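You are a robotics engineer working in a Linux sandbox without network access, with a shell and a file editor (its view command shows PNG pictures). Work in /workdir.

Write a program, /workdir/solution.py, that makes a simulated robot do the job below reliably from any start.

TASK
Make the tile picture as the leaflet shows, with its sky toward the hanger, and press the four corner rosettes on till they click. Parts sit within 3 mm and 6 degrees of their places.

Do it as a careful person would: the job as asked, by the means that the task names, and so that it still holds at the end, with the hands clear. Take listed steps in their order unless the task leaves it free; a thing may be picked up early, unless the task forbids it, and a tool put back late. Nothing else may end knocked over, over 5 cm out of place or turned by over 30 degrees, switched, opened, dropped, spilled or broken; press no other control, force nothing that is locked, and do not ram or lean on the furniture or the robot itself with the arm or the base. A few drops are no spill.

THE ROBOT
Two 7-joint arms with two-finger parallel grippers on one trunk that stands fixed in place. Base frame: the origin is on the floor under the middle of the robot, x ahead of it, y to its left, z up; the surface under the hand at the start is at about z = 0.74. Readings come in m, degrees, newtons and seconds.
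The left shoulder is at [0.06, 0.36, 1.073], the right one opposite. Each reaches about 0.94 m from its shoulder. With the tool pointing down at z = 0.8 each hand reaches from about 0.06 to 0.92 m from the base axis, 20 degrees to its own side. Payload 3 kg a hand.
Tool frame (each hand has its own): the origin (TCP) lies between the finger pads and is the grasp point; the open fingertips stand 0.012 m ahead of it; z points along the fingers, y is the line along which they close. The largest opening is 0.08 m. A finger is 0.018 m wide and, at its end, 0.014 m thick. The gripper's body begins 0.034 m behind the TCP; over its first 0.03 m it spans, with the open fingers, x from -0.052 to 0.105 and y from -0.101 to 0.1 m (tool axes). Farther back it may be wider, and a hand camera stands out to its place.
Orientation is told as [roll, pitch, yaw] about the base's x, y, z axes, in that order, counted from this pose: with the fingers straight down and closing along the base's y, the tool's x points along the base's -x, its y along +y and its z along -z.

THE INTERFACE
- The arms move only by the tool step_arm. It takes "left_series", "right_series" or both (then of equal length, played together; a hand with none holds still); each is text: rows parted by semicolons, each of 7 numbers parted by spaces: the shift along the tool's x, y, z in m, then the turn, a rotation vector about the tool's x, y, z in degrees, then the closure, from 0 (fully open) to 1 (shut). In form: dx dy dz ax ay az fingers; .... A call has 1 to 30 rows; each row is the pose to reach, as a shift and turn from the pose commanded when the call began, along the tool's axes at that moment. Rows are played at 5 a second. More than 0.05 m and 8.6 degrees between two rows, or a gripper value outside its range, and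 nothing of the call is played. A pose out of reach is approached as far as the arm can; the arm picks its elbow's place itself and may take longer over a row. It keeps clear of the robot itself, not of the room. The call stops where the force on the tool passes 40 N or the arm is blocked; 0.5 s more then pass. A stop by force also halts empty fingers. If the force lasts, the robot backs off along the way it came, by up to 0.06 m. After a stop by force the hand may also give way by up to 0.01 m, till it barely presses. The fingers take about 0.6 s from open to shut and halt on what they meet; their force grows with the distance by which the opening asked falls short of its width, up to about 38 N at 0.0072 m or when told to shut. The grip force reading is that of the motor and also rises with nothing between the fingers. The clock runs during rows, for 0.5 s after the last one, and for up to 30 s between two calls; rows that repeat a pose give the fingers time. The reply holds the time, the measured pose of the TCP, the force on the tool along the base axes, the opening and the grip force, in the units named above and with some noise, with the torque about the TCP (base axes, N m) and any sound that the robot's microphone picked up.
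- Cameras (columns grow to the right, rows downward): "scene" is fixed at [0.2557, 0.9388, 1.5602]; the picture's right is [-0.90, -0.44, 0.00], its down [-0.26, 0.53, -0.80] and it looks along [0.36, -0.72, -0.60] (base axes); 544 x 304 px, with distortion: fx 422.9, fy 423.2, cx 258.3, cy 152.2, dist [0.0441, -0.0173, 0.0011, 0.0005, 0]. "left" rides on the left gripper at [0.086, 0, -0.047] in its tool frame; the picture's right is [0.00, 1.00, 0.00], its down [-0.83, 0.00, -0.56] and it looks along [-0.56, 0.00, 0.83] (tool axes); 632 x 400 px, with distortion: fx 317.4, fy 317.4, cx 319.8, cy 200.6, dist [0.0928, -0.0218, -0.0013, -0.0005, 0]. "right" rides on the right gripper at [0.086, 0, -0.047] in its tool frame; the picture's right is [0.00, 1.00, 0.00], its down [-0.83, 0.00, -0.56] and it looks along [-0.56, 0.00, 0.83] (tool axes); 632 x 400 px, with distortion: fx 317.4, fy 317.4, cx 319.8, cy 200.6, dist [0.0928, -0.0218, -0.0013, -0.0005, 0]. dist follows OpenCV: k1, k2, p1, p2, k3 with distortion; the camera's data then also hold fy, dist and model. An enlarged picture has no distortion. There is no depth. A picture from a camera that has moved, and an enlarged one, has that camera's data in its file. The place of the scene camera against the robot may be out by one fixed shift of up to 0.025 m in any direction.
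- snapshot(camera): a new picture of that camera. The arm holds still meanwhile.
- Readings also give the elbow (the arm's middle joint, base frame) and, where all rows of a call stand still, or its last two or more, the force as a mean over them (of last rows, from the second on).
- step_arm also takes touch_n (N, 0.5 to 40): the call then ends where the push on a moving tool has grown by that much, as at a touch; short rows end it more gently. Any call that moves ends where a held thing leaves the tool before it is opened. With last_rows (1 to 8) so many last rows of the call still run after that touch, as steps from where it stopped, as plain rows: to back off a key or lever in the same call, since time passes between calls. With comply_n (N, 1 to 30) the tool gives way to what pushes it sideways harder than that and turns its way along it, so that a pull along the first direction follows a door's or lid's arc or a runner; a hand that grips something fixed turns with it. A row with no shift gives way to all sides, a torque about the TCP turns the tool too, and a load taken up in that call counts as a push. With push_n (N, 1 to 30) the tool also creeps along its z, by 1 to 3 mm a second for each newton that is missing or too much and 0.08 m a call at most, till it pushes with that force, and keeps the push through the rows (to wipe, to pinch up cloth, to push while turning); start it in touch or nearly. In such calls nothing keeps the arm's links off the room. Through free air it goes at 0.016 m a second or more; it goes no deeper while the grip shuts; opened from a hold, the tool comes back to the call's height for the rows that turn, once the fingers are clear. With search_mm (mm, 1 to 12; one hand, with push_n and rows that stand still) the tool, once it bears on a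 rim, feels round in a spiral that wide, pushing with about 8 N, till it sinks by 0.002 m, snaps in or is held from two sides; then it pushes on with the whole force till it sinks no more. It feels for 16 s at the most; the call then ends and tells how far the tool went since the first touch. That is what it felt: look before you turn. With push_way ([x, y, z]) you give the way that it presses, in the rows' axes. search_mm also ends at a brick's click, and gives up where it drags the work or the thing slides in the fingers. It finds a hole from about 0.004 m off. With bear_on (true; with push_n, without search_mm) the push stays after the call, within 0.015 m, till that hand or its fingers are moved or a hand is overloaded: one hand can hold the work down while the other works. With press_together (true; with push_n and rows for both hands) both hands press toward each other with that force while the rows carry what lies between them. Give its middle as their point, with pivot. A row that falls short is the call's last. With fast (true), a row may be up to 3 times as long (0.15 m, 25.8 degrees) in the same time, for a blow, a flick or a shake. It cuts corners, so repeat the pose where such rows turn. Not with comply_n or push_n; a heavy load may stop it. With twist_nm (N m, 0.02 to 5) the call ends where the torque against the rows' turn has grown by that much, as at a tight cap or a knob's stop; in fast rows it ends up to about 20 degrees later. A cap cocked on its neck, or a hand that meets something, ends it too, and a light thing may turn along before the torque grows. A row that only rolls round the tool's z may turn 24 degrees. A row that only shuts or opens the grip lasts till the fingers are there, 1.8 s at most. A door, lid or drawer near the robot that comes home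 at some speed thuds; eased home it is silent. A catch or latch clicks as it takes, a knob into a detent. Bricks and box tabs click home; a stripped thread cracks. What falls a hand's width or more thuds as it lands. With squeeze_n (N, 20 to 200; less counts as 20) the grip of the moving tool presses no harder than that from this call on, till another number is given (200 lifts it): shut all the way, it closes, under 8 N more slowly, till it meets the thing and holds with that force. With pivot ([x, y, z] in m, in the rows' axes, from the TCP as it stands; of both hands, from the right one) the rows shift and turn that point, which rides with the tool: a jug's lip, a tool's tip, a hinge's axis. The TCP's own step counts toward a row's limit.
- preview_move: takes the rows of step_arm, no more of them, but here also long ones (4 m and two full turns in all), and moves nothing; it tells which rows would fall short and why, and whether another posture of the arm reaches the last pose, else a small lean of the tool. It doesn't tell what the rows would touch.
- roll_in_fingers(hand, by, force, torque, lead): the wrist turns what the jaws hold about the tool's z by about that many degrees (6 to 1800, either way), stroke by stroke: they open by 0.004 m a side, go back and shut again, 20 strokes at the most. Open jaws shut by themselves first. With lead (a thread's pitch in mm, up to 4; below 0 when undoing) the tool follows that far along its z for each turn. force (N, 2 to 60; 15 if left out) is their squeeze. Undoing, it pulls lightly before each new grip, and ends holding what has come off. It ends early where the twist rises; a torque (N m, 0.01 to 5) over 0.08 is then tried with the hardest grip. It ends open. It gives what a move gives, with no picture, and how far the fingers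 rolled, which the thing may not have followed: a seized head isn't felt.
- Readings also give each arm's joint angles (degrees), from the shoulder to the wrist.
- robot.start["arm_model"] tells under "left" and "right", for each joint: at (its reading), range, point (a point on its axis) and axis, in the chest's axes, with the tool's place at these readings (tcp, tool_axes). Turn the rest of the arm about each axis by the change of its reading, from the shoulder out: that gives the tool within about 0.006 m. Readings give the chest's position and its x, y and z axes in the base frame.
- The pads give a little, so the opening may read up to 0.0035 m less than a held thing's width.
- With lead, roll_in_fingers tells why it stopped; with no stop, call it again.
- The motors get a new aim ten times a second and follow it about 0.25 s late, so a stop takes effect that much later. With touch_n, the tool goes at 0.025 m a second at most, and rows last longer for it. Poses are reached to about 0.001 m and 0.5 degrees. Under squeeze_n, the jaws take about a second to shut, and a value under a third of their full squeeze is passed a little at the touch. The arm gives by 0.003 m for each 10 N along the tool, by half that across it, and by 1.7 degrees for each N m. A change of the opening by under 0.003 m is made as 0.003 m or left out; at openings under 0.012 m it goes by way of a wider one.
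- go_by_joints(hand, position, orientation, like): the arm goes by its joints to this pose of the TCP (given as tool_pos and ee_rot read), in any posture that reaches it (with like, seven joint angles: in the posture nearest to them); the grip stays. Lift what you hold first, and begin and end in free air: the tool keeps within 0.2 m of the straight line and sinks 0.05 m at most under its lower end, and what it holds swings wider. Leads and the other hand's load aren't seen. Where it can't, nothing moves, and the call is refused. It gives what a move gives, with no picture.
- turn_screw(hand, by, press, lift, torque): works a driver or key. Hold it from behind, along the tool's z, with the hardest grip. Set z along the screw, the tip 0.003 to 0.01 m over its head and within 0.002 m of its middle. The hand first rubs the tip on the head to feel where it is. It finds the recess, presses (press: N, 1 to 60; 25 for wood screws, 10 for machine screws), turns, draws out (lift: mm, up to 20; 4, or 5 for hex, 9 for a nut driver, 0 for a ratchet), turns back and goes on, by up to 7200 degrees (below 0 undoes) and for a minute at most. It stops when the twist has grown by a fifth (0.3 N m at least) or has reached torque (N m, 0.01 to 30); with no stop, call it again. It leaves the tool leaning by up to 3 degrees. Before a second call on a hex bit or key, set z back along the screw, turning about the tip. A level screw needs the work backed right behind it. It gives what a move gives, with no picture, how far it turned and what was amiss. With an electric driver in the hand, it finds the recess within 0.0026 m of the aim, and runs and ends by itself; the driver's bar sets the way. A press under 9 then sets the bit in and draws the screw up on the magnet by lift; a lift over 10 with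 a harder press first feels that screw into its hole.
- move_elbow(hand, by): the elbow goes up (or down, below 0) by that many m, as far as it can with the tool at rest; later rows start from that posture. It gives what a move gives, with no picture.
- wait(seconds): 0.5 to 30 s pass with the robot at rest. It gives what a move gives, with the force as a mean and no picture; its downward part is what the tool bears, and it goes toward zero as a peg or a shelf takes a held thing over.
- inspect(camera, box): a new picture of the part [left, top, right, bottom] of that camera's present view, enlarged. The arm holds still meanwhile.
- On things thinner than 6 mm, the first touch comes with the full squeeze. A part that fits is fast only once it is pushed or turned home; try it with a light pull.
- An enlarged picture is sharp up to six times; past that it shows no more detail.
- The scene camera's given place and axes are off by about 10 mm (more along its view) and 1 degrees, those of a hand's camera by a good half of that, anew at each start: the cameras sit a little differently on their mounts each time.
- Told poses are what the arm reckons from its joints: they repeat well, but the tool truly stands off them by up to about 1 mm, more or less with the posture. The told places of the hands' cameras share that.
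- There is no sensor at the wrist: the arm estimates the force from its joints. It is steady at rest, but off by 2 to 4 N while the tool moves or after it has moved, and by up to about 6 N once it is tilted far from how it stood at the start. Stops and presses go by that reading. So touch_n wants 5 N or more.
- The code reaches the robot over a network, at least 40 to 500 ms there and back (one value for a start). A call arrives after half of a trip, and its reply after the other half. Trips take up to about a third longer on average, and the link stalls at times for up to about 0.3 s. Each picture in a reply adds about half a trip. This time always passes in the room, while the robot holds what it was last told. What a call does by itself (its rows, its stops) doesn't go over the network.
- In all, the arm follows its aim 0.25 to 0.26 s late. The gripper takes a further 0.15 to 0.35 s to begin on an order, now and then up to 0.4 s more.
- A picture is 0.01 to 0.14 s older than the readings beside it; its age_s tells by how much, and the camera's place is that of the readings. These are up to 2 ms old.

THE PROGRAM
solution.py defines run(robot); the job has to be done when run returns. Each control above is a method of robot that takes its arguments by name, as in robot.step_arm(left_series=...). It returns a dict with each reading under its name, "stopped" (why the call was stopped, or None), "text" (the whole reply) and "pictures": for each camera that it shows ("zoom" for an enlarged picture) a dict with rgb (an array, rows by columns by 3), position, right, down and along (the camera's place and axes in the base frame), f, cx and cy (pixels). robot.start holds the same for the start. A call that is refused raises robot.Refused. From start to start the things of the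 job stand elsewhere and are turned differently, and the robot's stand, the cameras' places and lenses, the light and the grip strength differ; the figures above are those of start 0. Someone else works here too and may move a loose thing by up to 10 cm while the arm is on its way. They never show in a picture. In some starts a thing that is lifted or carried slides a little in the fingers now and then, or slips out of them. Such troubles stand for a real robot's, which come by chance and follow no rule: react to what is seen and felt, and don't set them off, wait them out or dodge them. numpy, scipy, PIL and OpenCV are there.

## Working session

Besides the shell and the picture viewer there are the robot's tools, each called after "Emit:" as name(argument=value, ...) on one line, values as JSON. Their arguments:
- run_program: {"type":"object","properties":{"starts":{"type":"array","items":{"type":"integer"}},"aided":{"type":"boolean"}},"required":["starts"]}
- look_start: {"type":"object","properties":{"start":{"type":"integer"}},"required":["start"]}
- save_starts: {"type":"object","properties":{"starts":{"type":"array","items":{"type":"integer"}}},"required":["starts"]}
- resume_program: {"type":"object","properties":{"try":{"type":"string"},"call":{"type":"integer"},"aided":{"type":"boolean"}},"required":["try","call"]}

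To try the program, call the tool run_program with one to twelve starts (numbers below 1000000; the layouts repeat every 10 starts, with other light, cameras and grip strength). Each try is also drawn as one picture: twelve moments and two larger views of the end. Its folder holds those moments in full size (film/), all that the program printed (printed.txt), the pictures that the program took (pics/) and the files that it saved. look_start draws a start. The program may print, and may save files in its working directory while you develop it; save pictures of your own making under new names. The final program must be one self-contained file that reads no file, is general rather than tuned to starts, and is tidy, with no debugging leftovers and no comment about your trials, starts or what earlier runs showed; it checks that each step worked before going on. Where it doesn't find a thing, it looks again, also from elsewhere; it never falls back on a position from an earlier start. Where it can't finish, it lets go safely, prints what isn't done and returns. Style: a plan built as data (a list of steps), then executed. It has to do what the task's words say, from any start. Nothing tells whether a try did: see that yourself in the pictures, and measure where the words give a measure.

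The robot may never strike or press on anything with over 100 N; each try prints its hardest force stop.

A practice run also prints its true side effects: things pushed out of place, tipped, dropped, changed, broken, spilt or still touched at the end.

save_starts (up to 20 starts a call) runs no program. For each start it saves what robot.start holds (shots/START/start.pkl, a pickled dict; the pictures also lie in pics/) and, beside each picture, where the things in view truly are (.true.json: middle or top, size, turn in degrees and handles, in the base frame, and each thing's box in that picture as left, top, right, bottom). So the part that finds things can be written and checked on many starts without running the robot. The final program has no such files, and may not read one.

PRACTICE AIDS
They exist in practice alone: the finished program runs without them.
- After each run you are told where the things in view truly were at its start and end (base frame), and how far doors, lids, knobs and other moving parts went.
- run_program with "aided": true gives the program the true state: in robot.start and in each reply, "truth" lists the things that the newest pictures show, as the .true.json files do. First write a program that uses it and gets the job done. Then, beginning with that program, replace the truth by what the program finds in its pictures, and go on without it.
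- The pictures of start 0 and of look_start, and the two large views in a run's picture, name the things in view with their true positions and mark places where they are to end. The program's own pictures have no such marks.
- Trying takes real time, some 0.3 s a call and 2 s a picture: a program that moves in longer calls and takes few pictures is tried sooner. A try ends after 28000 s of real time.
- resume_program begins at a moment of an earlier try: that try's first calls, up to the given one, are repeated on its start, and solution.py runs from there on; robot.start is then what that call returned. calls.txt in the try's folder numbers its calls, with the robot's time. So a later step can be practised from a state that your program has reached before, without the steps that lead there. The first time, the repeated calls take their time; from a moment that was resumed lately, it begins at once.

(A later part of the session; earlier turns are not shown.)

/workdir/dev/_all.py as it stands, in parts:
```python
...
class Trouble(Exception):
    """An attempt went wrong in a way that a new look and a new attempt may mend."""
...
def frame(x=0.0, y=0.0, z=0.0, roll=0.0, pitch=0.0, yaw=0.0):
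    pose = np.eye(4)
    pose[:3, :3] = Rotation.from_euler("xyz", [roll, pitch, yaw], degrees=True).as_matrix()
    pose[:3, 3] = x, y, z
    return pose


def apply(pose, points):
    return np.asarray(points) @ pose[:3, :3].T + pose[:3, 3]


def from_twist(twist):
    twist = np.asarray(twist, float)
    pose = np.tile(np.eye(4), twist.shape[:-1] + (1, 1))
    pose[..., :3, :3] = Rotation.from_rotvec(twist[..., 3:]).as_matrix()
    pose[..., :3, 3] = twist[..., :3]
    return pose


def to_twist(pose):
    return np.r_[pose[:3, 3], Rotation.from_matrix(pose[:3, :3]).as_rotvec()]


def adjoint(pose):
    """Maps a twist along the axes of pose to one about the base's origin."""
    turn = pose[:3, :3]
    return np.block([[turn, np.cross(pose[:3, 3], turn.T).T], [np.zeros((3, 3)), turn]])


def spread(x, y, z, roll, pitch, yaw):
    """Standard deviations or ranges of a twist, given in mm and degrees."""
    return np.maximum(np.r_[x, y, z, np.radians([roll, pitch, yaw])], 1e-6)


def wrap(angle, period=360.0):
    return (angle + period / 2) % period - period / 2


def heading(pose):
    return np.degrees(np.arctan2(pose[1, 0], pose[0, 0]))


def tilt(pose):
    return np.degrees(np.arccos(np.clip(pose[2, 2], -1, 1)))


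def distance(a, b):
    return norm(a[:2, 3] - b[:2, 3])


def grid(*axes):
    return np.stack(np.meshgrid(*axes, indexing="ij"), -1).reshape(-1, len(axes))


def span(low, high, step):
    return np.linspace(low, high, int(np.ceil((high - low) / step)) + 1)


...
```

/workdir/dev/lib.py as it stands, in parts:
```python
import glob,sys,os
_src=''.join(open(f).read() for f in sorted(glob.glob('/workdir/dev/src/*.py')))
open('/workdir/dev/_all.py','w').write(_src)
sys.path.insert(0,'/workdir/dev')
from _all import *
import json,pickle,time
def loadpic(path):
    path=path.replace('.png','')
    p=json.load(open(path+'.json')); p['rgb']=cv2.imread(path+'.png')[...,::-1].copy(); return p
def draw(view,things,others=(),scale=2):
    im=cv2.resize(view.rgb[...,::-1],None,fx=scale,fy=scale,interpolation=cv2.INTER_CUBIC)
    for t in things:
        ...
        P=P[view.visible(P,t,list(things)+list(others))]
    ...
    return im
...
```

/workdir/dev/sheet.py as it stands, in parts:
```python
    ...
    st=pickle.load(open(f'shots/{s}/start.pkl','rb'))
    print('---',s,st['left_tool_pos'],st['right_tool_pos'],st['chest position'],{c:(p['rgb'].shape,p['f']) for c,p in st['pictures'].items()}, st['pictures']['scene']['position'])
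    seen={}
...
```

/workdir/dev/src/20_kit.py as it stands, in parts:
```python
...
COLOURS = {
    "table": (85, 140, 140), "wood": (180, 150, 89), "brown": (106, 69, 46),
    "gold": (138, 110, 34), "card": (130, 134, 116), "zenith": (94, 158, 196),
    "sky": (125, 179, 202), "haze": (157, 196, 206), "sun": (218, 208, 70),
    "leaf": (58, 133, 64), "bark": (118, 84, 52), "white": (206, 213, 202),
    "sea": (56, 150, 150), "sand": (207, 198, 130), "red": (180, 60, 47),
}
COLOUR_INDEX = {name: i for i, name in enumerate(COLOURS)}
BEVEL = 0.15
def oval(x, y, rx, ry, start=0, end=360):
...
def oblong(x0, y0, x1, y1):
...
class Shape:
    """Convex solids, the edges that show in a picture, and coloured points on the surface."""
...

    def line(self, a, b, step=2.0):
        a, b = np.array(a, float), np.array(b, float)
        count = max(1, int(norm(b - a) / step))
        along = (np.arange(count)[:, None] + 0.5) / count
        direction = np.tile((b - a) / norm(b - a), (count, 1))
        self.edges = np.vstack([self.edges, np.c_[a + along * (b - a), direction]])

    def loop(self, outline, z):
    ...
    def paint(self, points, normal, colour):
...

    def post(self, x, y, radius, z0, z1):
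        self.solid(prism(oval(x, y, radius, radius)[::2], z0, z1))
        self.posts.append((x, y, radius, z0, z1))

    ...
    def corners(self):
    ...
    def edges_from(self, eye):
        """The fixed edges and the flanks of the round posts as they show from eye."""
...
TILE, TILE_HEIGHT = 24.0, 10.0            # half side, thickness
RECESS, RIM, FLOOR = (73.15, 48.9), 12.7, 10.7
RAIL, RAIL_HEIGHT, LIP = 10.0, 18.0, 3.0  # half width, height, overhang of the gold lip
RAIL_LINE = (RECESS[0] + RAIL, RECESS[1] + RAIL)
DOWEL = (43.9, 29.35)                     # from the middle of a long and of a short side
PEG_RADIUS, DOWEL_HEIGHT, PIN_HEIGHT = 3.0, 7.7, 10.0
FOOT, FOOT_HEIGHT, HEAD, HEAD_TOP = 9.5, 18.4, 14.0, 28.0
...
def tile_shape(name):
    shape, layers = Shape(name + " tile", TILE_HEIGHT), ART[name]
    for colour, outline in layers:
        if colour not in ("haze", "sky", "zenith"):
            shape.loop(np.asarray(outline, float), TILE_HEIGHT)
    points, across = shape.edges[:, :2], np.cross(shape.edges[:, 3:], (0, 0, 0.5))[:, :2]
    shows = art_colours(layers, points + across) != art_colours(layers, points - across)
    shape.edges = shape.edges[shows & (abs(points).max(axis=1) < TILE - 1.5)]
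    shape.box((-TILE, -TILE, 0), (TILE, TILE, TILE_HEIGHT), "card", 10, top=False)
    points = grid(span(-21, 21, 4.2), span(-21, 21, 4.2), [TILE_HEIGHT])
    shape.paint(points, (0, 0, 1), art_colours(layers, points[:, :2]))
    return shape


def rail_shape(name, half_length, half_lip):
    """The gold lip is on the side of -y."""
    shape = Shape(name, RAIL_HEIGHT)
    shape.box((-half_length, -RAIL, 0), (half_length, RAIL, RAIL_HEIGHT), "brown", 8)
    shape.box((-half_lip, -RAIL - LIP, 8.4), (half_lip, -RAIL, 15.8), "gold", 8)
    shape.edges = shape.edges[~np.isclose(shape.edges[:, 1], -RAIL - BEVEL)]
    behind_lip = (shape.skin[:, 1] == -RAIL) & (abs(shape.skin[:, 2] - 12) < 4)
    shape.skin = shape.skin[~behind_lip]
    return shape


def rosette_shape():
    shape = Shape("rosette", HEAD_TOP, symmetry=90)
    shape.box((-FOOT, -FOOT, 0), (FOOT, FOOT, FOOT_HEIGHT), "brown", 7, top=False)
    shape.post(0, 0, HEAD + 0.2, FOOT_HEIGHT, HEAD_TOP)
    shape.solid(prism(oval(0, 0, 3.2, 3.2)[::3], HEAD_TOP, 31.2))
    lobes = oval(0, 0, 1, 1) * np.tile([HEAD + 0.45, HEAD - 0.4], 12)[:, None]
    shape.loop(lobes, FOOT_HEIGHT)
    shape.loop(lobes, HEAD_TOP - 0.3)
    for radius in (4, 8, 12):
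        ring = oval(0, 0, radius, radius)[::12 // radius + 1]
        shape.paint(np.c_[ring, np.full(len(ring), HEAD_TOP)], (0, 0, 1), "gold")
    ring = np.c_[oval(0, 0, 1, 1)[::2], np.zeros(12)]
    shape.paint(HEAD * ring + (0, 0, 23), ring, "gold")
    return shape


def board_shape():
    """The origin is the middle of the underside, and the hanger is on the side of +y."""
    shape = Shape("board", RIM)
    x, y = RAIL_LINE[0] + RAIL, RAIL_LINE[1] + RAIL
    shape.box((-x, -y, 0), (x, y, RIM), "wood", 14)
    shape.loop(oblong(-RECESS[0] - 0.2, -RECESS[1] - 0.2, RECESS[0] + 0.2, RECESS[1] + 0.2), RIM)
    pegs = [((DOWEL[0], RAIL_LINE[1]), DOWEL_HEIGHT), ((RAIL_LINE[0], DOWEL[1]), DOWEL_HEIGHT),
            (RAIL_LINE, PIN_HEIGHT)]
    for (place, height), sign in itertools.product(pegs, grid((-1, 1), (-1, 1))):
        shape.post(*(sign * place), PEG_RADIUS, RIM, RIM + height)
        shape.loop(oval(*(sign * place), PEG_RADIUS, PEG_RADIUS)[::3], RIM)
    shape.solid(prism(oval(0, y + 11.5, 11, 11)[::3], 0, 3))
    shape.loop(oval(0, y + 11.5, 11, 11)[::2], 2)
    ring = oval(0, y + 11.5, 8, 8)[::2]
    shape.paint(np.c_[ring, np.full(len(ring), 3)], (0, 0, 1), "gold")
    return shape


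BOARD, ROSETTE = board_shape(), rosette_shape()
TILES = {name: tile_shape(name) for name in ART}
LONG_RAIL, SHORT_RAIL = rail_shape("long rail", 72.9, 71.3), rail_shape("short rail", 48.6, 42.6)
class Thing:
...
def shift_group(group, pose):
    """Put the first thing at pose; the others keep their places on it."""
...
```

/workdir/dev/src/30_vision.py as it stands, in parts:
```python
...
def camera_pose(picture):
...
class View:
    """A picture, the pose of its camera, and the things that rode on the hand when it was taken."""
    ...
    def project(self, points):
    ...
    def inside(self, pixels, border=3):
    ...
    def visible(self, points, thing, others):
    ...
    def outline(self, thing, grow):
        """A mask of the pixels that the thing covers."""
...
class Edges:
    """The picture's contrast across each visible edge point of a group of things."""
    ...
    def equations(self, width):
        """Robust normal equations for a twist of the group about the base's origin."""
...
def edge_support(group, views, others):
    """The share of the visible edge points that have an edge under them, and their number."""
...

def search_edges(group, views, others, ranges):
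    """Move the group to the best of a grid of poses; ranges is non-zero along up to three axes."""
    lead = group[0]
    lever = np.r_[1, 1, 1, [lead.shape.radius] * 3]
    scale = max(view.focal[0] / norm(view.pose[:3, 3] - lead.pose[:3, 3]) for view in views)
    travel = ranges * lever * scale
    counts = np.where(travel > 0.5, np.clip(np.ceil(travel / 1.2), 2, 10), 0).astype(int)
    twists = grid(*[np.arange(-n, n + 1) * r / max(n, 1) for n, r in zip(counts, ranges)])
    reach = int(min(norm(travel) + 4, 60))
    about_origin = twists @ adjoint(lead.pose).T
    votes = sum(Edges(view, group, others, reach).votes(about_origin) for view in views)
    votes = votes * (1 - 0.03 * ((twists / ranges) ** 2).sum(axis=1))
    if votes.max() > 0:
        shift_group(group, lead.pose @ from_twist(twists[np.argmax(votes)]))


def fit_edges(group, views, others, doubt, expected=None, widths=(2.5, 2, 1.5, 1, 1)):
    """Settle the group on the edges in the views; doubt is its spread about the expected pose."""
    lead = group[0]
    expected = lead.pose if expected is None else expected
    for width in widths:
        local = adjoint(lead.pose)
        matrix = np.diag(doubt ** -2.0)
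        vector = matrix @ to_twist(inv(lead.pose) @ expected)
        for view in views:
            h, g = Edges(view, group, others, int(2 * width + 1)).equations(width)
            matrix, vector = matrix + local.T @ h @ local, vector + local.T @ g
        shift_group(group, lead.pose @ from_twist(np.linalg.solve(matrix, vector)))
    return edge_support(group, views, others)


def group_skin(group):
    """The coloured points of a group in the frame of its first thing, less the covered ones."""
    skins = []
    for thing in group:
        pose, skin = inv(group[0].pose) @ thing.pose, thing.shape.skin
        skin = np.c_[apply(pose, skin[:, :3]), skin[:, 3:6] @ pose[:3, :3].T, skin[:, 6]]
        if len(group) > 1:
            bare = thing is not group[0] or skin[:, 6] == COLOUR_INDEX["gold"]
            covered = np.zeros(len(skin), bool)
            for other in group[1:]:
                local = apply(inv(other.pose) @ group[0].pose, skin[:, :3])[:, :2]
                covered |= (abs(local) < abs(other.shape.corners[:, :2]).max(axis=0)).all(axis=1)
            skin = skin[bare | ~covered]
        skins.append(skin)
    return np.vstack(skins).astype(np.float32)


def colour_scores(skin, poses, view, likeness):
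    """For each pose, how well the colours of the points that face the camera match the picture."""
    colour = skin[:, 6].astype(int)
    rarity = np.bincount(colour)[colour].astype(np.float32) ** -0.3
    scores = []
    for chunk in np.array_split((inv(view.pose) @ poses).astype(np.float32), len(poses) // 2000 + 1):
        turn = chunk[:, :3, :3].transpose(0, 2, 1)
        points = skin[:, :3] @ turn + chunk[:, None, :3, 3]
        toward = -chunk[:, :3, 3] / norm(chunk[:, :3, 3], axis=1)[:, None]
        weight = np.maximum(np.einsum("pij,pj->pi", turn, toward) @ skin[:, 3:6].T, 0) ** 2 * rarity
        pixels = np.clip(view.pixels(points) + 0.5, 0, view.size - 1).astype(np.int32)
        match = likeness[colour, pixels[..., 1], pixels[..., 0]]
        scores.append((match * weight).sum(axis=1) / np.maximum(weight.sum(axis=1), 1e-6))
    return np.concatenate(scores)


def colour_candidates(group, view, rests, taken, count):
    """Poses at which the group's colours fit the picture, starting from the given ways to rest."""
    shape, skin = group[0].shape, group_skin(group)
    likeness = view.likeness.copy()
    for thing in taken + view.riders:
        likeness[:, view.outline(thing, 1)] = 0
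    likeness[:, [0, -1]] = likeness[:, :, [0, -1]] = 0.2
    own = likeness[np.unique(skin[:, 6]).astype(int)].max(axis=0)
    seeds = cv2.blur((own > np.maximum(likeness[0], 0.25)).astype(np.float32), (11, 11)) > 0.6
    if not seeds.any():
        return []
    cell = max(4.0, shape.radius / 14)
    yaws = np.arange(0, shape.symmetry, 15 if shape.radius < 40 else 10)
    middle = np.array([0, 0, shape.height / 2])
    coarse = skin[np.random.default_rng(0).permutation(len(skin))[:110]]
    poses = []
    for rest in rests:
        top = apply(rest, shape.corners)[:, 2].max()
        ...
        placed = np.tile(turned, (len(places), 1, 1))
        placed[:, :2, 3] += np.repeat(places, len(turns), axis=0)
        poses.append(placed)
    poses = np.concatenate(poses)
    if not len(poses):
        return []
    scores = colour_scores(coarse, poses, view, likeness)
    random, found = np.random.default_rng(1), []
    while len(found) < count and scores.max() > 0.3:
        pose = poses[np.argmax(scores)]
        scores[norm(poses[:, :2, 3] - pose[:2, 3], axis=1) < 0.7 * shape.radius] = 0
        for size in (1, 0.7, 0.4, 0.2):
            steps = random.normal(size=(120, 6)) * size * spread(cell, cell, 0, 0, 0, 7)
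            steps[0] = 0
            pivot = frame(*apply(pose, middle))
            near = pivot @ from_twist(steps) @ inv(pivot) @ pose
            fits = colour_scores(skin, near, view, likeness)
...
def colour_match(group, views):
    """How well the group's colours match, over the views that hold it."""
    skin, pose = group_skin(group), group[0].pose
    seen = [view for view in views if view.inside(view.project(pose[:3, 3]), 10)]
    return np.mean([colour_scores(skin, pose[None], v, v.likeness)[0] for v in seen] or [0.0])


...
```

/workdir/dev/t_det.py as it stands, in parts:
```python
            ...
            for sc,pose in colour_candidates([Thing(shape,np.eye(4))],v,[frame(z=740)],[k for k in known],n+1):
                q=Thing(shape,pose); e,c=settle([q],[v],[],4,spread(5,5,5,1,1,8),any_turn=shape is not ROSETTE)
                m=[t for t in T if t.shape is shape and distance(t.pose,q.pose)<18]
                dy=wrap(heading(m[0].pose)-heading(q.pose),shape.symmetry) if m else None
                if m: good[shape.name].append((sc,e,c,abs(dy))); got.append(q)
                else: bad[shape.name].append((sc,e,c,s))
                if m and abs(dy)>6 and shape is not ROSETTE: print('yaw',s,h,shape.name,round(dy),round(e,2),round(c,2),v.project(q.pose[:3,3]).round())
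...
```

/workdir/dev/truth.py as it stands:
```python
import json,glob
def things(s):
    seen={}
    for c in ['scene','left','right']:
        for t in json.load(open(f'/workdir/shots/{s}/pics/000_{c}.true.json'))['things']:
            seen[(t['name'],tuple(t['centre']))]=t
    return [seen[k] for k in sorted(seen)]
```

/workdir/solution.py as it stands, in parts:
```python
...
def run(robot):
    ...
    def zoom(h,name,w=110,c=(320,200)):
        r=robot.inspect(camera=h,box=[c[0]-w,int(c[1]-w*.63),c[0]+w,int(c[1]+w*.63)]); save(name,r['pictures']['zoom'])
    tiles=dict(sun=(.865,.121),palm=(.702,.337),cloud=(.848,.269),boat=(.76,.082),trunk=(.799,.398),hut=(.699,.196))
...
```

```bash
cd /workdir/dev; python3 - <<'E'
p='src/20_kit.py'; s=open(p).read()
s=s.replace('''COLOUR_INDEX = {name: i for i, name in enumerate(COLOURS)}''','''COLOUR_INDEX = {name: i for i, name in enumerate([*COLOURS, "other"])}''')
s=s.replace('''    def post(self, x, y''','''    def halo(self, outline, step):
        """Points just outside the outline, where none of the shape's own colours should show."""
        for a, b in zip(outline, np.roll(outline, -1, axis=0)):
            out = np.array([b[1] - a[1], a[0] - b[0], 0]) / norm(b - a)
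            count = max(1, round(norm(b - a) / step))
            points = np.c_[a + (np.arange(count)[:, None] + 0.5) / count * (b - a), np.zeros(count)]
            self.paint(points + 3 * out, 0.7 * (out + (0, 0, 1)), "other")
            self.paint(points + 3 * out + (0, 0, self.height), 0.7 * ((0, 0, 1) - out), "other")

    def post(self, x, y''')
s=s.replace('''    points = grid(span(-21, 21, 4.2), span(-21, 21, 4.2), [TILE_HEIGHT])''','''    shape.halo(oblong(-TILE, -TILE, TILE, TILE), 10)
    points = grid(span(-21.5, 21.5, 4.3), span(-21.5, 21.5, 4.3), [TILE_HEIGHT])''')
s=s.replace('''    shape.skin = shape.skin[~behind_lip]
''','''    shape.skin = shape.skin[~behind_lip]
    shape.halo(oblong(-half_length, -RAIL - LIP, half_length, RAIL), 10)
''')
s=s.replace('''    shape.paint(HEAD * ring + (0, 0, 23), ring, "gold")
''','''    shape.paint(HEAD * ring + (0, 0, 23), ring, "gold")
    shape.halo(oval(0, 0, HEAD, HEAD)[::2], 10)
''')
s=s.replace('''    shape.loop(oblong(-RECESS[0]''','''    shape.halo(oblong(-x, -y, x, y), 24)
    shape.loop(oblong(-RECESS[0]''')
open(p,'w').write(s)
p='src/30_vision.py'; s=open(p).read()
a=s.index('def group_skin'); b=s.index('def colour_scores')
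s=s[:a]+'''def group_skin(group):
    """The coloured points of a group in the frame of its first thing, less the covered ones."""
    skin = group[0].shape.skin
    for thing in group[1:]:
        pose, more = inv(group[0].pose) @ thing.pose, thing.shape.skin
        local = apply(inv(pose), skin[:, :3])
        under = (abs(local[:, :2]) < abs(thing.shape.corners[:, :2]).max(axis=0)).all(axis=1)
        more = more[more[:, 6] != COLOUR_INDEX["other"]][::3]
        more = np.c_[apply(pose, more[:, :3]), more[:, 3:6] @ pose[:3, :3].T, more[:, 6]]
        skin = np.vstack([skin[~under], more])
    return skin.astype(np.float32)


def colour_maps(skin, view, taken=()):
    """The view's likeness to each colour and, last, to none of the skin's; taken things are blank."""
    likeness = view.likeness.copy()
    for thing in taken:
        likeness[:, view.outline(thing, 1)] = 0
    own = [i for i in np.unique(skin[:, 6]).astype(int) if i < len(COLOURS)]
    other = likeness[own].max(axis=0)
    other = 1 - other / (other + likeness[0] + 0.05)
    maps = np.concatenate([likeness, other[None]])
    maps[:, [0, -1]] = maps[:, :, [0, -1]] = 0.3
    return maps


'''+s[b:]
s=s.replace('''    likeness = view.likeness.copy()
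    for thing in taken + view.riders:
        likeness[:, view.outline(thing, 1)] = 0
    likeness[:, [0, -1]] = likeness[:, :, [0, -1]] = 0.2
    own = likeness[np.unique(skin[:, 6]).astype(int)].max(axis=0)
    seeds = cv2.blur((own > np.maximum(likeness[0], 0.25)).astype(np.float32), (11, 11)) > 0.6
''','''    likeness = colour_maps(skin, view, taken + view.riders)
    seeds = cv2.blur(likeness[-1], (11, 11)) < 0.4
''')
s=s.replace("colour_scores(skin, pose[None], v, v.likeness)[0]","colour_scores(skin, pose[None], v, colour_maps(skin, v))[0]")
s=s.replace("scores.max() > 0.3:","scores.max() > 0.4:").replace("[:110]]","[:130]]")
open(p,'w').write(s)
p='t_det.py'; s=open(p).read()
s=s.replace("                q=Thing(shape,pose);","                if sc<0.5: continue\n                q=Thing(shape,pose);").replace("bad[shape.name].append((sc,e,c,s))","bad[shape.name].append((sc,e,c,s,*v.project(q.pose[:3,3]).round()))").replace("[[0]*4]","[[0]*6]")
s=s.replace("if m: good","u=v.project(q.points())\n                if not v.inside(u,3).all(): continue\n                if m: good")
open(p,'w').write(s)
E
export OMP_NUM_THREADS=1 OPENBLAS_NUM_THREADS=1; (time python3 t_det.py 0 > o0.txt 2>&1) & python3 t_det.py 1 > o1.txt 2>&1; wait; cat o0.txt o1.txt
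```

```text
yaw 0 left board 180 0.46 0.71 [136. 202.]
yaw 0 left cloud tile 120 0.39 0.66 [370. 266.]
yaw 4 left cloud tile -146 0.43 0.61 [345. 280.]
yaw 6 left cloud tile -158 0.39 0.63 [219. 247.]
yaw 8 left cloud tile -146 0.42 0.62 [280. 258.]
missed 8 left short rail [ 49. 272.]
yaw 10 left cloud tile -160 0.38 0.58 [292. 266.]
yaw 10 right short rail -180 0.93 0.7 [256. 274.]
yaw 12 left cloud tile 134 0.3 0.66 [361. 212.]
yaw 12 right long rail 179 0.9 0.69 [161. 224.]
yaw 14 left cloud tile -131 0.25 0.63 [375. 271.]
missed 16 right cloud tile [588. 241.]
yaw 18 left cloud tile -122 0.29 0.62 [256. 174.]
yaw 20 right board -42 0.26 0.66 [387. 228.]
missed 20 right cloud tile [589. 287.]
missed 20 right long rail [142. 150.]
yaw 22 left cloud tile 152 0.4 0.63 [333. 253.]
yaw 22 right sun tile -73 0.58 0.65 [218. 219.]
yaw 28 left cloud tile 179 0.53 0.69 [241. 240.]
19.19240713119507
board 20 good [[0.66, 0.77, 0.86], [0.26, 0.58, 0.76], [0.66, 0.78, 0.87]] bad 18 [[0.67, 0.46, 0.73, 24.0, 358.0, 237.0], [0.65, 0.41, 0.65, 10.0, 481.0, 211.0]]
sun tile 21 good [[0.59, 0.61, 0.74], [0.58, 0.86, 0.9], [0.62, 0.65, 0.74]] bad 17 [[0.55, 0.84, 0.55, 0.0, 366.0, 262.0], [0.58, 0.81, 0.57, 4.0, 349.0, 276.0]]
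palm tile 17 good [[0.66, 0.67, 0.72], [0.85, 0.87, 0.92], [0.65, 0.66, 0.71]] bad 22 [[0.59, 0.68, 0.58, 4.0, 349.0, 276.0], [0.56, 0.68, 0.56, 0.0, 366.0, 262.0]]
cloud tile 25 good [[0.65, 0.66, 0.83], [0.25, 0.33, 0.91], [0.58, 0.62, 0.83]] bad 27 [[0.69, 0.36, 0.67, 24.0, 323.0, 249.0], [0.66, 0.37, 0.64, 20.0, 382.0, 309.0]]
boat tile 21 good [[0.63, 0.68, 0.71], [0.84, 0.85, 0.89], [0.65, 0.67, 0.69]] bad 1 [[0, 0, 0, 0, 0, 0]]
trunk tile 30 good [[0.57, 0.58, 0.78], [0.45, 0.51, 0.89], [0.51, 0.53, 0.76]] bad 2 [[0.52, 0.36, 0.49, 18.0, 512.0, 197.0], [0.52, 0.26, 0.46, 18.0, 522.0, 189.0]]
hut tile 15 good [[0.64, 0.65, 0.7], [0.83, 0.86, 0.91], [0.62, 0.64, 0.66]] bad 1 [[0, 0, 0, 0, 0, 0]]
rosette 111 good [[0.56, 0.69, 0.77], [0.57, 0.69, 0.84], [0.53, 0.66, 0.73]] bad 1 [[0.51, 0.2, 0.46, 18.0, 559.0, 63.0]]
long rail 27 good [[0.66, 0.69, 0.74], [0.77, 0.8, 0.9], [0.69, 0.7, 0.73]] bad 16 [[0.72, 0.74, 0.72, 20.0, 141.0, 163.0], [0.69, 0.69, 0.68, 16.0, 515.0, 86.0]]
short rail 29 good [[0.6, 0.7, 0.77], [0.59, 0.68, 0.88], [0.63, 0.7, 0.76]] bad 20 [[0.78, 0.89, 0.76, 20.0, 160.0, 142.0], [0.74, 0.9, 0.74, 26.0, 73.0, 189.0]]
missed 1 right sun tile [555. 281.]
yaw 1 right short rail -180 0.87 0.69 [222. 288.]
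yaw 3 left cloud tile 150 0.26 0.62 [468. 214.]
yaw 3 right short rail 180 0.95 0.7 [194. 207.]
yaw 5 left cloud tile 123 0.34 0.66 [282. 235.]
yaw 5 left trunk tile -178 0.47 0.57 [459. 170.]
missed 7 right rosette [577. 280.]
yaw 9 left cloud tile 132 0.23 0.62 [ 52. 103.]
yaw 11 left cloud tile -179 0.52 0.68 [242. 246.]
yaw 13 left cloud tile 118 0.29 0.62 [416. 174.]
yaw 13 right short rail 179 0.94 0.7 [273. 238.]
yaw 15 left cloud tile -161 0.39 0.59 [274. 266.]
missed 17 right long rail [330. 177.]
yaw 19 right cloud tile 122 0.26 0.63 [437. 126.]
yaw 21 left cloud tile 111 0.28 0.61 [290. 178.]
yaw 21 right sun tile -180 0.58 0.5 [587. 302.]
yaw 23 right short rail 180 0.93 0.71 [206. 195.]
yaw 25 left cloud tile 133 0.39 0.66 [329. 284.]
missed 25 right long rail [519.  41.]
yaw 27 left cloud tile 119 0.27 0.66 [400.  64.]
yaw 29 right cloud tile 121 0.32 0.65 [407. 116.]
24.473814010620117
sun tile 22 good [[0.51, 0.59, 0.72], [0.58, 0.85, 0.91], [0.5, 0.6, 0.72]] bad 18 [[0.55, 0.84, 0.55, 25.0, 323.0, 281.0], [0.57, 0.82, 0.56, 5.0, 276.0, 230.0]]
palm tile 15 good [[0.67, 0.69, 0.74], [0.87, 0.88, 0.91], [0.66, 0.68, 0.73]] bad 21 [[0.58, 0.7, 0.57, 5.0, 276.0, 230.0], [0.56, 0.7, 0.56, 25.0, 323.0, 281.0]]
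cloud tile 27 good [[0.64, 0.65, 0.82], [0.23, 0.27, 0.87], [0.59, 0.62, 0.82]] bad 26 [[0.68, 0.32, 0.68, 25.0, 575.0, 231.0], [0.66, 0.31, 0.64, 9.0, 464.0, 129.0]]
boat tile 18 good [[0.64, 0.67, 0.71], [0.83, 0.87, 0.9], [0.65, 0.67, 0.69]] bad 1 [[0, 0, 0, 0, 0, 0]]
trunk tile 26 good [[0.55, 0.57, 0.76], [0.47, 0.55, 0.9], [0.51, 0.55, 0.74]] bad 1 [[0.55, 0.56, 0.53, 21.0, 581.0, 257.0]]
rosette 115 good [[0.62, 0.69, 0.75], [0.61, 0.72, 0.84], [0.6, 0.68, 0.71]] bad 1 [[0, 0, 0, 0, 0, 0]]
board 19 good [[0.81, 0.82, 0.84], [0.63, 0.69, 0.75], [0.82, 0.83, 0.84]] bad 18 [[0.85, 0.5, 0.79, 1.0, 91.0, 175.0], [0.65, 0.45, 0.66, 19.0, 439.0, 234.0]]
hut tile 19 good [[0.52, 0.62, 0.73], [0.69, 0.83, 0.92], [0.56, 0.62, 0.67]] bad 1 [[0, 0, 0, 0, 0, 0]]
long rail 27 good [[0.69, 0.72, 0.76], [0.65, 0.72, 0.88], [0.68, 0.69, 0.74]] bad 25 [[0.69, 0.75, 0.7, 27.0, 229.0, 198.0], [0.67, 0.72, 0.66, 7.0, 199.0, 122.0]]
short rail 31 good [[0.66, 0.69, 0.78], [0.61, 0.72, 0.89], [0.65, 0.69, 0.75]] bad 19 [[0.73, 0.82, 0.71, 17.0, 351.0, 169.0], [0.79, 0.72, 0.79, 23.0, 88.0, 48.0]]
real	5m12.376s
user	4m51.674s
sys	0m2.612s
```

```bash
cd /workdir/dev; python3 - <<'E'
p='src/20_kit.py'; s=open(p).read()
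s=s.replace('''    def halo(self, outline, step):''','''    def halo(self, outline, count):''').replace('''            count = max(1, round(norm(b - a) / step))
''','')
s=s.replace("shape.halo(oblong(-TILE, -TILE, TILE, TILE), 10)","shape.halo(oblong(-TILE, -TILE, TILE, TILE), 5)").replace("half_length, RAIL), 10)","half_length, RAIL), 6)").replace("HEAD)[::2], 10)","HEAD)[::2], 1)").replace("oblong(-x, -y, x, y), 24)","oblong(-x, -y, x, y), 7)")
s=s.replace("count = max(1, int(norm(b - a) / step))","count = int(np.clip(norm(b - a) / 2, 1, 36))").replace("def line(self, a, b, step=2.0)","def line(self, a, b)")
open(p,'w').write(s)
E
cat > src/40_hands.py <<'E'
# ---------------------------------------------------------------- the hands

DOWN = frame(pitch=180)
FULL_OPENING, FINGERTIP = 80.0, 12.0
WRIST_BACK, WRIST_ASIDE = 207.0, 88.0    # from the TCP to the middle of the wrist
FULL_REACH, PICK_REACH, WORK_REACH = 717.0, 714.0, 700.0   # from the shoulder to the wrist
WRIST_MIDDLE, WRIST_RANGE = 45.0, 150.0
HAND_BODY = np.vstack([
    grid(span(-22, 22, 11), span(-101, 101, 11), [-34]), grid((-32, 32), span(-95, 95, 11), [-50]),
    grid((-52, -40), (-14, 0, 14), (-34, -72)), grid((40, 56, 72), (-14, 0, 14), [-48]),
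    grid([88], (-14, 0, 14), [-34]), grid([105], (-14, 0, 14), (-48, -64))])


def tool_pose(x, y, z, yaw, lean=0.0):
    """A positive lean lifts the camera and points the fingers toward its side."""
    return frame(x, y, z, 0, lean, yaw) @ DOWN


def finger_points(narrow, wide):
    """The underside of the fingers, over all openings from narrow to wide."""
    across = span(narrow / 2 + 1.5, wide / 2 + 14, 3)
    one = np.vstack([grid(span(-6.5, 6.5, 3.3), across, [FINGERTIP]),
                     grid((-9, 9), across, (FINGERTIP - 2.5, 2, -8)),
                     grid((-11, 0, 11), [wide / 2 + 24], [-22])])
    return np.vstack([one, one * (1, -1, 1)])


def hand_points(narrow, wide):
    return np.vstack([finger_points(narrow, wide), HAND_BODY])


def finger_shape(gap):
    shape = Shape("fingers", 0)
    for side in (-1, 1):
        shape.solid(np.vstack([grid((-11, 11), side * (gap / 2 + np.array([-1.5, 15.5])), [13]),
                               grid((-14, 14), side * (gap / 2 + np.array([-1.5, 36])), [-45])]))
    return shape


def raised(pose, by):
    return frame(z=by) @ pose


class Hand:
    """One arm with its gripper and camera."""

    def __init__(self, robot, side):
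        self.robot, self.side, self.sign = robot, side, 1 if side == "left" else -1
        chest = 1000 * np.array(robot.start["chest position"])
        self.shoulder = chest + 1000 * np.array(robot.start["arm_model"][side]["point"][0])
        self.rest = tool_pose(self.shoulder[0] + 380, self.shoulder[1] + self.sign * 130, 1030, 0)
        self.read(robot.start)
        self.aim = self.pose
        self.closure = max(0.0, 1 - self.gap / FULL_OPENING)
        self.told_mount = inv(self.pose) @ camera_pose(robot.start["pictures"][side])
        self.mount_error = np.eye(4)
        self.held = self.hold = self.width = None   # the thing, its pose in the tool, the grip's width

    def read(self, reply):
        self.reply = reply
        position, turn = reply[f"{self.side}_tool_pos"], reply[f"{self.side}_ee_rot"]
        self.pose = frame(*(1000 * np.array(position)), *turn) @ DOWN
        self.gap = 1000 * reply[f"{self.side}_finger_gap"]

    def bearing(self, pose):
        x, y = pose[:2, 3] - self.shoulder[:2]
        return np.degrees(np.arctan2(y, x))

    def wrist_turn(self, pose):
        """How far the last joint is from the middle of its range."""
        return wrap(heading(pose @ DOWN) - self.bearing(pose) + self.sign * WRIST_MIDDLE)

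    def reach(self, pose):
        to_flange = apply(pose, (0, 0, -WRIST_BACK)) - self.shoulder
        along = to_flange @ pose[:3, 2]
        return np.hypot(along, norm(to_flange - along * pose[:3, 2]) - WRIST_ASIDE)

    def can_reach(self, pose, limit):
        return 330 < self.reach(pose) <= limit and abs(self.wrist_turn(pose)) <= WRIST_RANGE

    def path(self, start, end, step=36.0):
        """Poses from start to end that ease in and out, stay in reach and don't overturn the wrist."""
        ends = []
        for pose in (start, end):
            roll, pitch, _ = Rotation.from_matrix((pose @ DOWN)[:3, :3]).as_euler("xyz", degrees=True)
            yaw = self.wrist_turn(pose) + self.bearing(pose) - self.sign * WRIST_MIDDLE
            ends.append(np.r_[pose[:3, 3], roll, pitch, yaw])
        change = ends[1] - ends[0]
        count = int(np.ceil(max(norm(change[:3]) / step, norm(change[3:]) / 7.5, 1)))
        pace = np.minimum(np.minimum(np.arange(1, count + 3), np.arange(count + 2, 0, -1)), 2.0)
        poses = []
        for share in np.cumsum(pace) / pace.sum():
            pose = frame(*(ends[0] + share * change)) @ DOWN
            while self.reach(pose) > FULL_REACH:
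                inward = self.shoulder[:2] - pose[:2, 3]
                pose[:2, 3] += inward / norm(inward)
            poses.append(pose)
        return poses

    def play(self, poses, **options):
        """Go through the poses. Returns why the arm stopped early, or None."""
        for first in range(0, len(poses), 20):
            part = poses[first:first + 20]
            twists = [to_twist(inv(self.aim) @ pose) for pose in part]
            rows = [np.r_[t[:3] / 1000, np.degrees(t[3:]), self.closure] for t in twists]
            series = ";".join(" ".join(f"{value:.5f}" for value in row) for row in rows)
            self.read(self.robot.step_arm(**{f"{self.side}_series": series}, **options))
            miss = abs(to_twist(inv(part[-1]) @ self.pose)) / spread(2, 2, 2, 1.2, 1.2, 1.2)
            self.aim = self.pose if self.reply["stopped"] or miss.max() > 1 else part[-1]
            if self.held:
                self.held.pose = self.pose @ self.hold
                if self.gap < self.width - 3:
                    name, self.held = self.held.shape.name, None
                    raise Trouble(f"the {name} left the fingers")
            if self.reply["stopped"]:
                return self.reply["stopped"]
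        return None

    def move(self, pose, step=36.0, **options):
        return self.play(self.path(self.aim, pose, step), **options)

    def shift_to(self, pose, step=36.0, **options):
        """Move by what lies between the measured pose and this one, which takes out the arm's lag."""
        return self.move(self.aim @ inv(self.pose) @ pose, step, **options)

    def home_in(self, pose):
        for _ in range(3):
            if (abs(to_twist(inv(pose) @ self.pose)) < spread(0.25, 0.25, 0.4, 0.35, 0.35, 0.2)).all():
                break
            self.shift_to(pose)

    def set_opening(self, opening):
        self.closure = float(np.clip(1 - opening / FULL_OPENING, 0, 1))
        self.play([self.aim] * 3)

    def release(self, opening):
        self.held = None
        self.set_opening(opening)

    def heard(self, sound):
        return sound in self.reply["text"].lower()

    def look(self):
        picture = self.robot.snapshot(camera=self.side)["pictures"][self.side]
        told = camera_pose(picture)
        self.pose = told @ inv(self.told_mount)
        riders = [Thing(finger_shape(self.gap), self.pose)]
        if self.held:
            self.held.pose = self.pose @ self.hold
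            riders.append(Thing(self.held.shape, self.held.pose))
        return View(picture, told @ self.mount_error, riders)

    def looking_at(self, point, yaw, lean, away):
        """The tool pose that puts the point in the picture, a little over its middle."""
        pose = tool_pose(0, 0, 0, yaw, lean)
        pose[:3, 3] = point - apply(pose @ self.told_mount, (0, -0.1 * away, away))
        return pose


E
cat > src/50_world.py <<'E'
# ---------------------------------------------------------------- what lies where

NOMINAL_TABLE = 740.0
LYING = spread(5, 5, 0.7, 0.3, 0.3, 8)      # doubt about a thing that lies flat on the table
UNCALIBRATED = spread(8, 8, 5, 1, 1, 8)
FREE = spread(5, 5, 3, 6, 6, 8)


def footprints(things):
    """Each solid as its middle, its radius, the sides of its ground plan and its top."""
    found = []
    for thing in things:
        for solid in thing.shape.solids:
            corners = apply(thing.pose, solid)
            middle = corners[:, :2].mean(axis=0)
            found.append((middle, norm(corners[:, :2] - middle, axis=1).max(),
                          ConvexHull(corners[:, :2]).equations, corners[:, 2].max()))
    return found


def outside(points, sides):
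    """How far the points lie outside a convex ground plan; below 0 inside."""
    return (points[..., :2] @ sides[:, :2].T + sides[:, 2]).max(axis=-1)


def lift_needed(points, obstacles, table, margin):
    """How far the points must rise to be over the table and over all that is within margin."""
    lift = table - points[:, 2].min()
    low, high = points[:, :2].min(axis=0) - margin, points[:, :2].max(axis=0) + margin
    for middle, radius, sides, top in obstacles:
        if (middle + radius > low).all() and (middle - radius < high).all():
            over = outside(points, sides) < margin
            if over.any():
                lift = max(lift, top - points[over, 2].min())
    return lift


def calibrate(hand, views, things, table):
    """Adjust the camera's mount, the things and the table's height to the views of one hand."""
    slack = spread(0.4, 0.4, 0.4, 0.08, 0.08, 0.08)
    told = [view.pose @ inv(hand.mount_error) for view in views]
    doubt = np.r_[spread(6, 6, 6, 0.8, 0.8, 0.8), 1.5, np.tile(slack, len(views)),
                  np.tile(spread(10, 10, 1, 1, 1, 10)[[0, 1, 5]], len(things))]
    state = np.zeros(len(doubt))
    state[:7] = np.r_[to_twist(hand.mount_error), table - NOMINAL_TABLE]
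    seen = []
    for i, view in enumerate(views):
        for j, thing in enumerate(things):
            if view.inside(view.project(thing.points())).mean() > 0.8:
                twin = Thing(thing.shape, thing.pose)
                others = [other for other in things if other is not thing]
                search_edges([twin], [view], others, spread(13, 13, 0, 0, 0, 2.5))
                if fit_edges([twin], [view], others, UNCALIBRATED)[0] > 0.6:
                    matrix, _ = Edges(view, [twin], others, 3).equations(1.0)
                    local = adjoint(twin.pose)
                    seen.append((i, j, inv(view.pose) @ twin.pose, local.T @ matrix @ local / 4))
    if len({i for i, *_ in seen}) < 3:
        raise Trouble(f"the {hand.side} camera saw too little to be calibrated")
    for _ in range(8):
        cameras = [pose @ from_twist(state[:6] + state[7 + 6 * i:13 + 6 * i])
                   for i, pose in enumerate(told)]
        moves = state[7 + 6 * len(views):].reshape(-1, 3)
        poses = [frame(*(t.pose[:2, 3] + m[:2]), NOMINAL_TABLE + state[6],
                       yaw=heading(t.pose) + np.degrees(m[2])) for t, m in zip(things, moves)]
        matrix, vector = np.diag(doubt ** -2.0), -state / doubt ** 2
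        for i, j, in_camera, sureness in seen:
            miss = to_twist(inv(poses[j]) @ cameras[i] @ in_camera)
            slope = np.zeros((6, len(state)))
            slope[:, :6] = slope[:, 7 + 6 * i:13 + 6 * i] = -adjoint(inv(in_camera))
            first = 7 + 6 * len(views) + 3 * j
            slope[:3, [first, first + 1, 6]], slope[5, first + 2] = poses[j][:3, :3].T, 1
            weighted = slope.T @ sureness / (1 + miss @ sureness @ miss / 20)
            matrix, vector = matrix + weighted @ slope, vector + weighted @ miss
        state += np.linalg.solve(matrix, vector)
    hand.mount_error = from_twist(state[:6])
    for view, pose in zip(views, told):
        view.pose = pose @ hand.mount_error
    for thing, pose in zip(things, poses):
        thing.pose = pose
    return NOMINAL_TABLE + state[6]


class World:
    """The table, the board, the parts that are seated on it and the loose ones."""

    def __init__(self):
        self.table, self.table_sides, self.leaflet = NOMINAL_TABLE, None, []
        self.board, self.seated, self.loose = None, {}, []

    @property
    def assembly(self):
        return [self.board, *self.seated.values()] if self.board else []

    @property
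    def things(self):
        return self.assembly + self.loose

    def obstacles(self, *but):
        return footprints([t for t in self.things + self.leaflet if t not in but])

    def lift(self, points, obstacles, margin):
        return lift_needed(points, obstacles, self.table, margin)

    def on_table(self, thing):
        return tilt(thing.pose) < 2 and abs(thing.pose[2, 3] - self.table) < 2.5

    def map_table(self, views):
        """Find the table's outline, and the foot of the leaflet that leans back behind the parts."""
        xs, ys = span(380, 1100, 4), span(-850, 850, 4)
        cells = grid(xs, ys, [self.table])
        bare, paper = np.zeros(len(cells), bool), np.zeros(len(cells), bool)
        for view in views:
            pixels = view.project(cells)
            shows = view.inside(pixels)
            u, v = pixels[shows].astype(int).T
            free = ~np.any([view.outline(t, 6) for t in view.riders + self.things], axis=0)[v, u]
            bare[shows] |= free & (view.likeness[0, v, u] > 0.6)
            paper[shows] |= free & (view.likeness[COLOUR_INDEX["white"], v, u] > 0.4)

        def largest(mask):
            mask = mask.reshape(len(xs), len(ys)).astype(np.uint8)
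            mask = cv2.morphologyEx(mask, cv2.MORPH_OPEN, np.ones((2, 2), np.uint8))
            mask = cv2.morphologyEx(mask, cv2.MORPH_CLOSE, np.ones((5, 5), np.uint8))
            _, labels, stats, _ = cv2.connectedComponentsWithStats(mask)
            areas = np.r_[0, stats[1:, cv2.CC_STAT_AREA]]
            return cells[labels.ravel() == areas.argmax(), :2] if areas.max() > 150 else None

        top = largest(bare)
        if top is None:
            raise Trouble("the table was not seen")
        self.table_sides = ConvexHull(top).equations
        sheet = largest(paper & ~bare & (outside(cells, self.table_sides) < 0))
        if sheet is not None:
            hull = ConvexHull(sheet)
            lengths = norm(np.subtract(*sheet[hull.simplices.T]), axis=1)
            *normal, offset = hull.equations[np.argmax(lengths * -hull.equations[:, 0] ** 3)]
            pose = frame(*(-offset * np.array(normal)), self.table,
                         yaw=np.degrees(np.arctan2(-normal[1], -normal[0])))
            along = apply(inv(pose), np.c_[sheet, np.zeros(len(sheet))])[:, 1]
            shape = Shape("leaflet", 0)
            for back in range(0, 150, 15):
                shape.solid(grid((back, 260), (along.min() - 15, along.max() + 15), (0, 2 * back + 25)))
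            self.leaflet = [Thing(shape, pose)]

    def detect(self, group, views, count, doubt):
        """The best poses for up to count more things like the group's first."""
        lead, start, found = group[0], group[0].pose, []
        others = [t for t in self.things if t not in group]
        taken = [t for t in others if t is not self.board or not self.seated]
        for view in views:
            for score, pose in colour_candidates(group, view, [frame(z=self.table)], taken, count + 1):
                if score > 0.52:
                    shift_group(group, pose)
                    support, colour = settle(group, [view], others, 5, doubt, lead.shape is not ROSETTE)
                    whole = view.inside(view.project(lead.points())).mean()
                    if support > 0.55 and colour > 0.55 and whole > 0.9:
                        found.append((support + 2 * colour, lead.pose))
        shift_group(group, start)
        best = []
        for score, pose in sorted(found, key=lambda pair: -pair[0]):
            if all(distance(pose, other) > 20 for _, other in best):
                best.append((score, pose))
        return best[:count]

    def find_missing(self, views, missing, doubt):
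        """Look for loose parts of these shapes in the views; returns those still missing."""
        missing = list(missing)
        for kinds in (TILES.values(), [LONG_RAIL], [SHORT_RAIL], [ROSETTE]):
            found = [(score, Thing(shape, pose)) for shape in kinds if shape in missing
                     for score, pose in self.detect([Thing(shape, np.eye(4))], views,
                                                    missing.count(shape), doubt)]
            for _, thing in sorted(found, key=lambda pair: -pair[0]):
                if all(distance(thing.pose, other.pose) > 20 for other in self.loose):
                    self.loose.append(thing)
                    missing.remove(thing.shape)
        return missing


E
cat > src/60_plan.py <<'E'
# ---------------------------------------------------------------- the plan

# place: in the board's frame. enter: the offset at which the part goes down, to keep clear of its
# neighbours, until it is slide_at over its place; there it moves across. clicks: it is a push fit.
Step = namedtuple("Step", "name shape place enter slide_at clicks")


def build_plan():
    column, row = RECESS[0] - TILE, RECESS[1] - TILE
    plan = []
    for name, x in (("sun", -1), ("cloud", 1), ("palm", 0)):
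        plan.append(Step(f"{name} tile", TILES[name], frame(x * column, row, FLOOR),
                         (-1.3 * x, -1.5), 0.7, False))
    for name, x in (("boat", -1), ("hut", 1), ("trunk", 0)):
        plan.append(Step(f"{name} tile", TILES[name], frame(x * column, -TILE, FLOOR),
                         (-1.3 * x, 0), 0.7, False))
    for name, shape, x, y in (("top", LONG_RAIL, 0, 1), ("bottom", LONG_RAIL, 0, -1),
                              ("left", SHORT_RAIL, -1, 0), ("right", SHORT_RAIL, 1, 0)):
        place = frame(x * RAIL_LINE[0], y * RAIL_LINE[1], RIM, yaw=np.degrees(np.arctan2(-x, y)))
        plan.append(Step(f"{name} rail", shape, place, (0.6 * x, 0.6 * y), 5.5, False))
    for name, x, y in (("top left", -1, 1), ("top right", 1, 1),
                       ("bottom left", -1, -1), ("bottom right", 1, -1)):
        place = frame(x * RAIL_LINE[0], y * RAIL_LINE[1], RIM)
        plan.append(Step(f"{name} rosette", ROSETTE, place, (1.0 * x, 1.0 * y), 12.5, True))
    return plan


# ---------------------------------------------------------------- grasps

# pose: of the tool in the thing's frame.
Grasp = namedtuple("Grasp", "pose width cost")
RELEASE_ROOM = 5.0


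def grasp_at(x, y, tip, yaw, lean):
    """The tool over (x, y) with the lowest point of its fingers at the height tip."""
    pose = tool_pose(0, 0, 0, yaw, lean)
    pose[:2, 3] = (x, y) - apply(pose, (0, 0, FINGERTIP - 5))[:2]
    pose[2, 3] = tip - apply(pose, finger_points(0, 0))[:, 2].min()
    return pose


def part_grasps(shape, leans=(0,)):
    if shape is ROSETTE:
        yaws, middle, width, slides, tips = range(0, 360, 30), 0, 2 * HEAD, (0,), (FOOT_HEIGHT + 1.6,)
    elif shape in TILES.values():
        yaws, middle, width, tips = range(0, 360, 90), 0, 2 * TILE, (3.5, 5.3)
        slides = (0, -10.5, 10.5, -13, 13)
    else:
        yaws, middle, width, tips = (0, 180), -LIP / 2, 2 * RAIL + LIP, (9.8,)
        slides = (0, -12, 12, -25, 25)
    grasps = []
    for yaw, slide, tip, lean in itertools.product(yaws, slides, tips, leans):
        x, y, _ = apply(frame(y=middle, yaw=yaw), (slide, 0, 0))
        cost = 0.4 * abs(slide) + 3 * (tip - tips[0]) + 0.6 * lean
        grasps.append(Grasp(grasp_at(x, y, tip - min(lean / 6, tip - 2), yaw, lean), width, cost))
    return grasps


def board_grasps(world):
    """The board is led by two neighbouring pegs, or by a rail that sits on it."""
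    grasps, (x, y) = [], RAIL_LINE
    pairs = [((x, -DOWEL[1]), (x, DOWEL[1])), ((x, DOWEL[1]), (x, y)), ((DOWEL[0], y), (x, y))]
    for pair, sign, flip in itertools.product(pairs, grid((-1, 1), (-1, 1)), (-90, 90)):
        a, b = np.array(pair) * sign
        middle = (a + b) / 2 + 2 * sign * (a == b)
        yaw = np.degrees(np.arctan2(*(b - a)[::-1])) + flip
        grasps.append(Grasp(grasp_at(*middle, RIM + 2, yaw, 0), norm(b - a) + 2 * PEG_RADIUS, 0))
    for rail in world.seated.values():
        if rail.shape in (LONG_RAIL, SHORT_RAIL):
            on_board = inv(world.board.pose) @ rail.pose
            grasps += [g._replace(pose=on_board @ g.pose) for g in part_grasps(rail.shape)]
    return grasps


def strain(hand, pose):
    return 0.15 * max(0.0, hand.reach(pose) - 660) + 0.02 * abs(hand.wrist_turn(pose))


def pick_opening(world, grasp, pose, obstacles):
    """The widest opening with which the hand gets down to this pose, or None."""
    for room, margin in ((18, 3.0), (10, 2.0), (6, 0.8)):
        opening = min(grasp.width + room, FULL_OPENING)
        if world.lift(apply(pose, hand_points(grasp.width + 2, opening)), obstacles, margin) < -1:
            return opening
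    return None


Pick = namedtuple("Pick", "cost hand grasp opening")


def possible_picks(world, hands, thing, grasps):
    """Every way to take the thing, the easiest first."""
    obstacles, picks = world.obstacles(thing), []
    for grasp, hand in itertools.product(grasps, hands):
        pose = thing.pose @ grasp.pose
        if hand.can_reach(pose, PICK_REACH):
            opening = pick_opening(world, grasp, pose, obstacles)
            if opening:
                tight = max(0.0, 14 - (opening - grasp.width))
                picks.append(Pick(grasp.cost + strain(hand, pose) + tight, hand, grasp, opening))
    return sorted(picks, key=lambda pick: pick.cost)


def fall_height(world, tool, width, obstacles):
    """How far over its place a part has to be let go, for the fingers to have room."""
    return max(0.0, world.lift(apply(tool, hand_points(width, width + RELEASE_ROOM)), obstacles, 0.7) + 0.7)


def best_seating(world, hand, step, hold, width, obstacles, limit=WORK_REACH):
    """The cost and the part's turn for seating a part that is held so, or None."""
    options = []
    for yaw in range(0, 360, step.shape.symmetry):
        tool = world.board.pose @ step.place @ frame(yaw=yaw) @ inv(hold)
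        if hand.can_reach(tool, limit) and tilt(tool @ DOWN) < 12:
            fall = fall_height(world, tool, width, obstacles)
            if fall <= (7.5 if step.shape in TILES.values() else 0.5):
                inward = (world.board.pose[:2, 3] - tool[:2, 3]) @ tool[:2, 0]
                options.append((6 * fall + strain(hand, tool) - 0.03 * inward, frame(yaw=yaw)))
    return min(options, key=lambda option: option[0], default=None)


def seating_costs(world, hands, step, part):
    """For the hands and grasps that can seat the part well, the cost of doing so."""
    obstacles, costs = world.obstacles(part), {}
    for (i, grasp), hand in itertools.product(enumerate(part_grasps(step.shape)), hands):
        seating = best_seating(world, hand, step, inv(grasp.pose), grasp.width, obstacles)
        if seating:
            costs[hand, i] = seating[0] + grasp.cost
    least = min(costs.values(), default=0)
    return {key: cost for key, cost in costs.items() if cost < least + 14}


def direct_pick(world, part, costs):
    """The best pick from which the same hand can seat the part, or None."""
    grasps = part_grasps(part.shape)
    picks = [pick for (hand, i), cost in costs.items()
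             for pick in possible_picks(world, [hand], part, [grasps[i]._replace(cost=cost)])]
    return min(picks, key=lambda pick: pick.cost, default=None)


def free_spots(world, part, keep_clear=()):
    """Poses on the table with room round the part, nearest to it first."""
    half = abs(part.shape.corners[:, :2]).max(axis=0)
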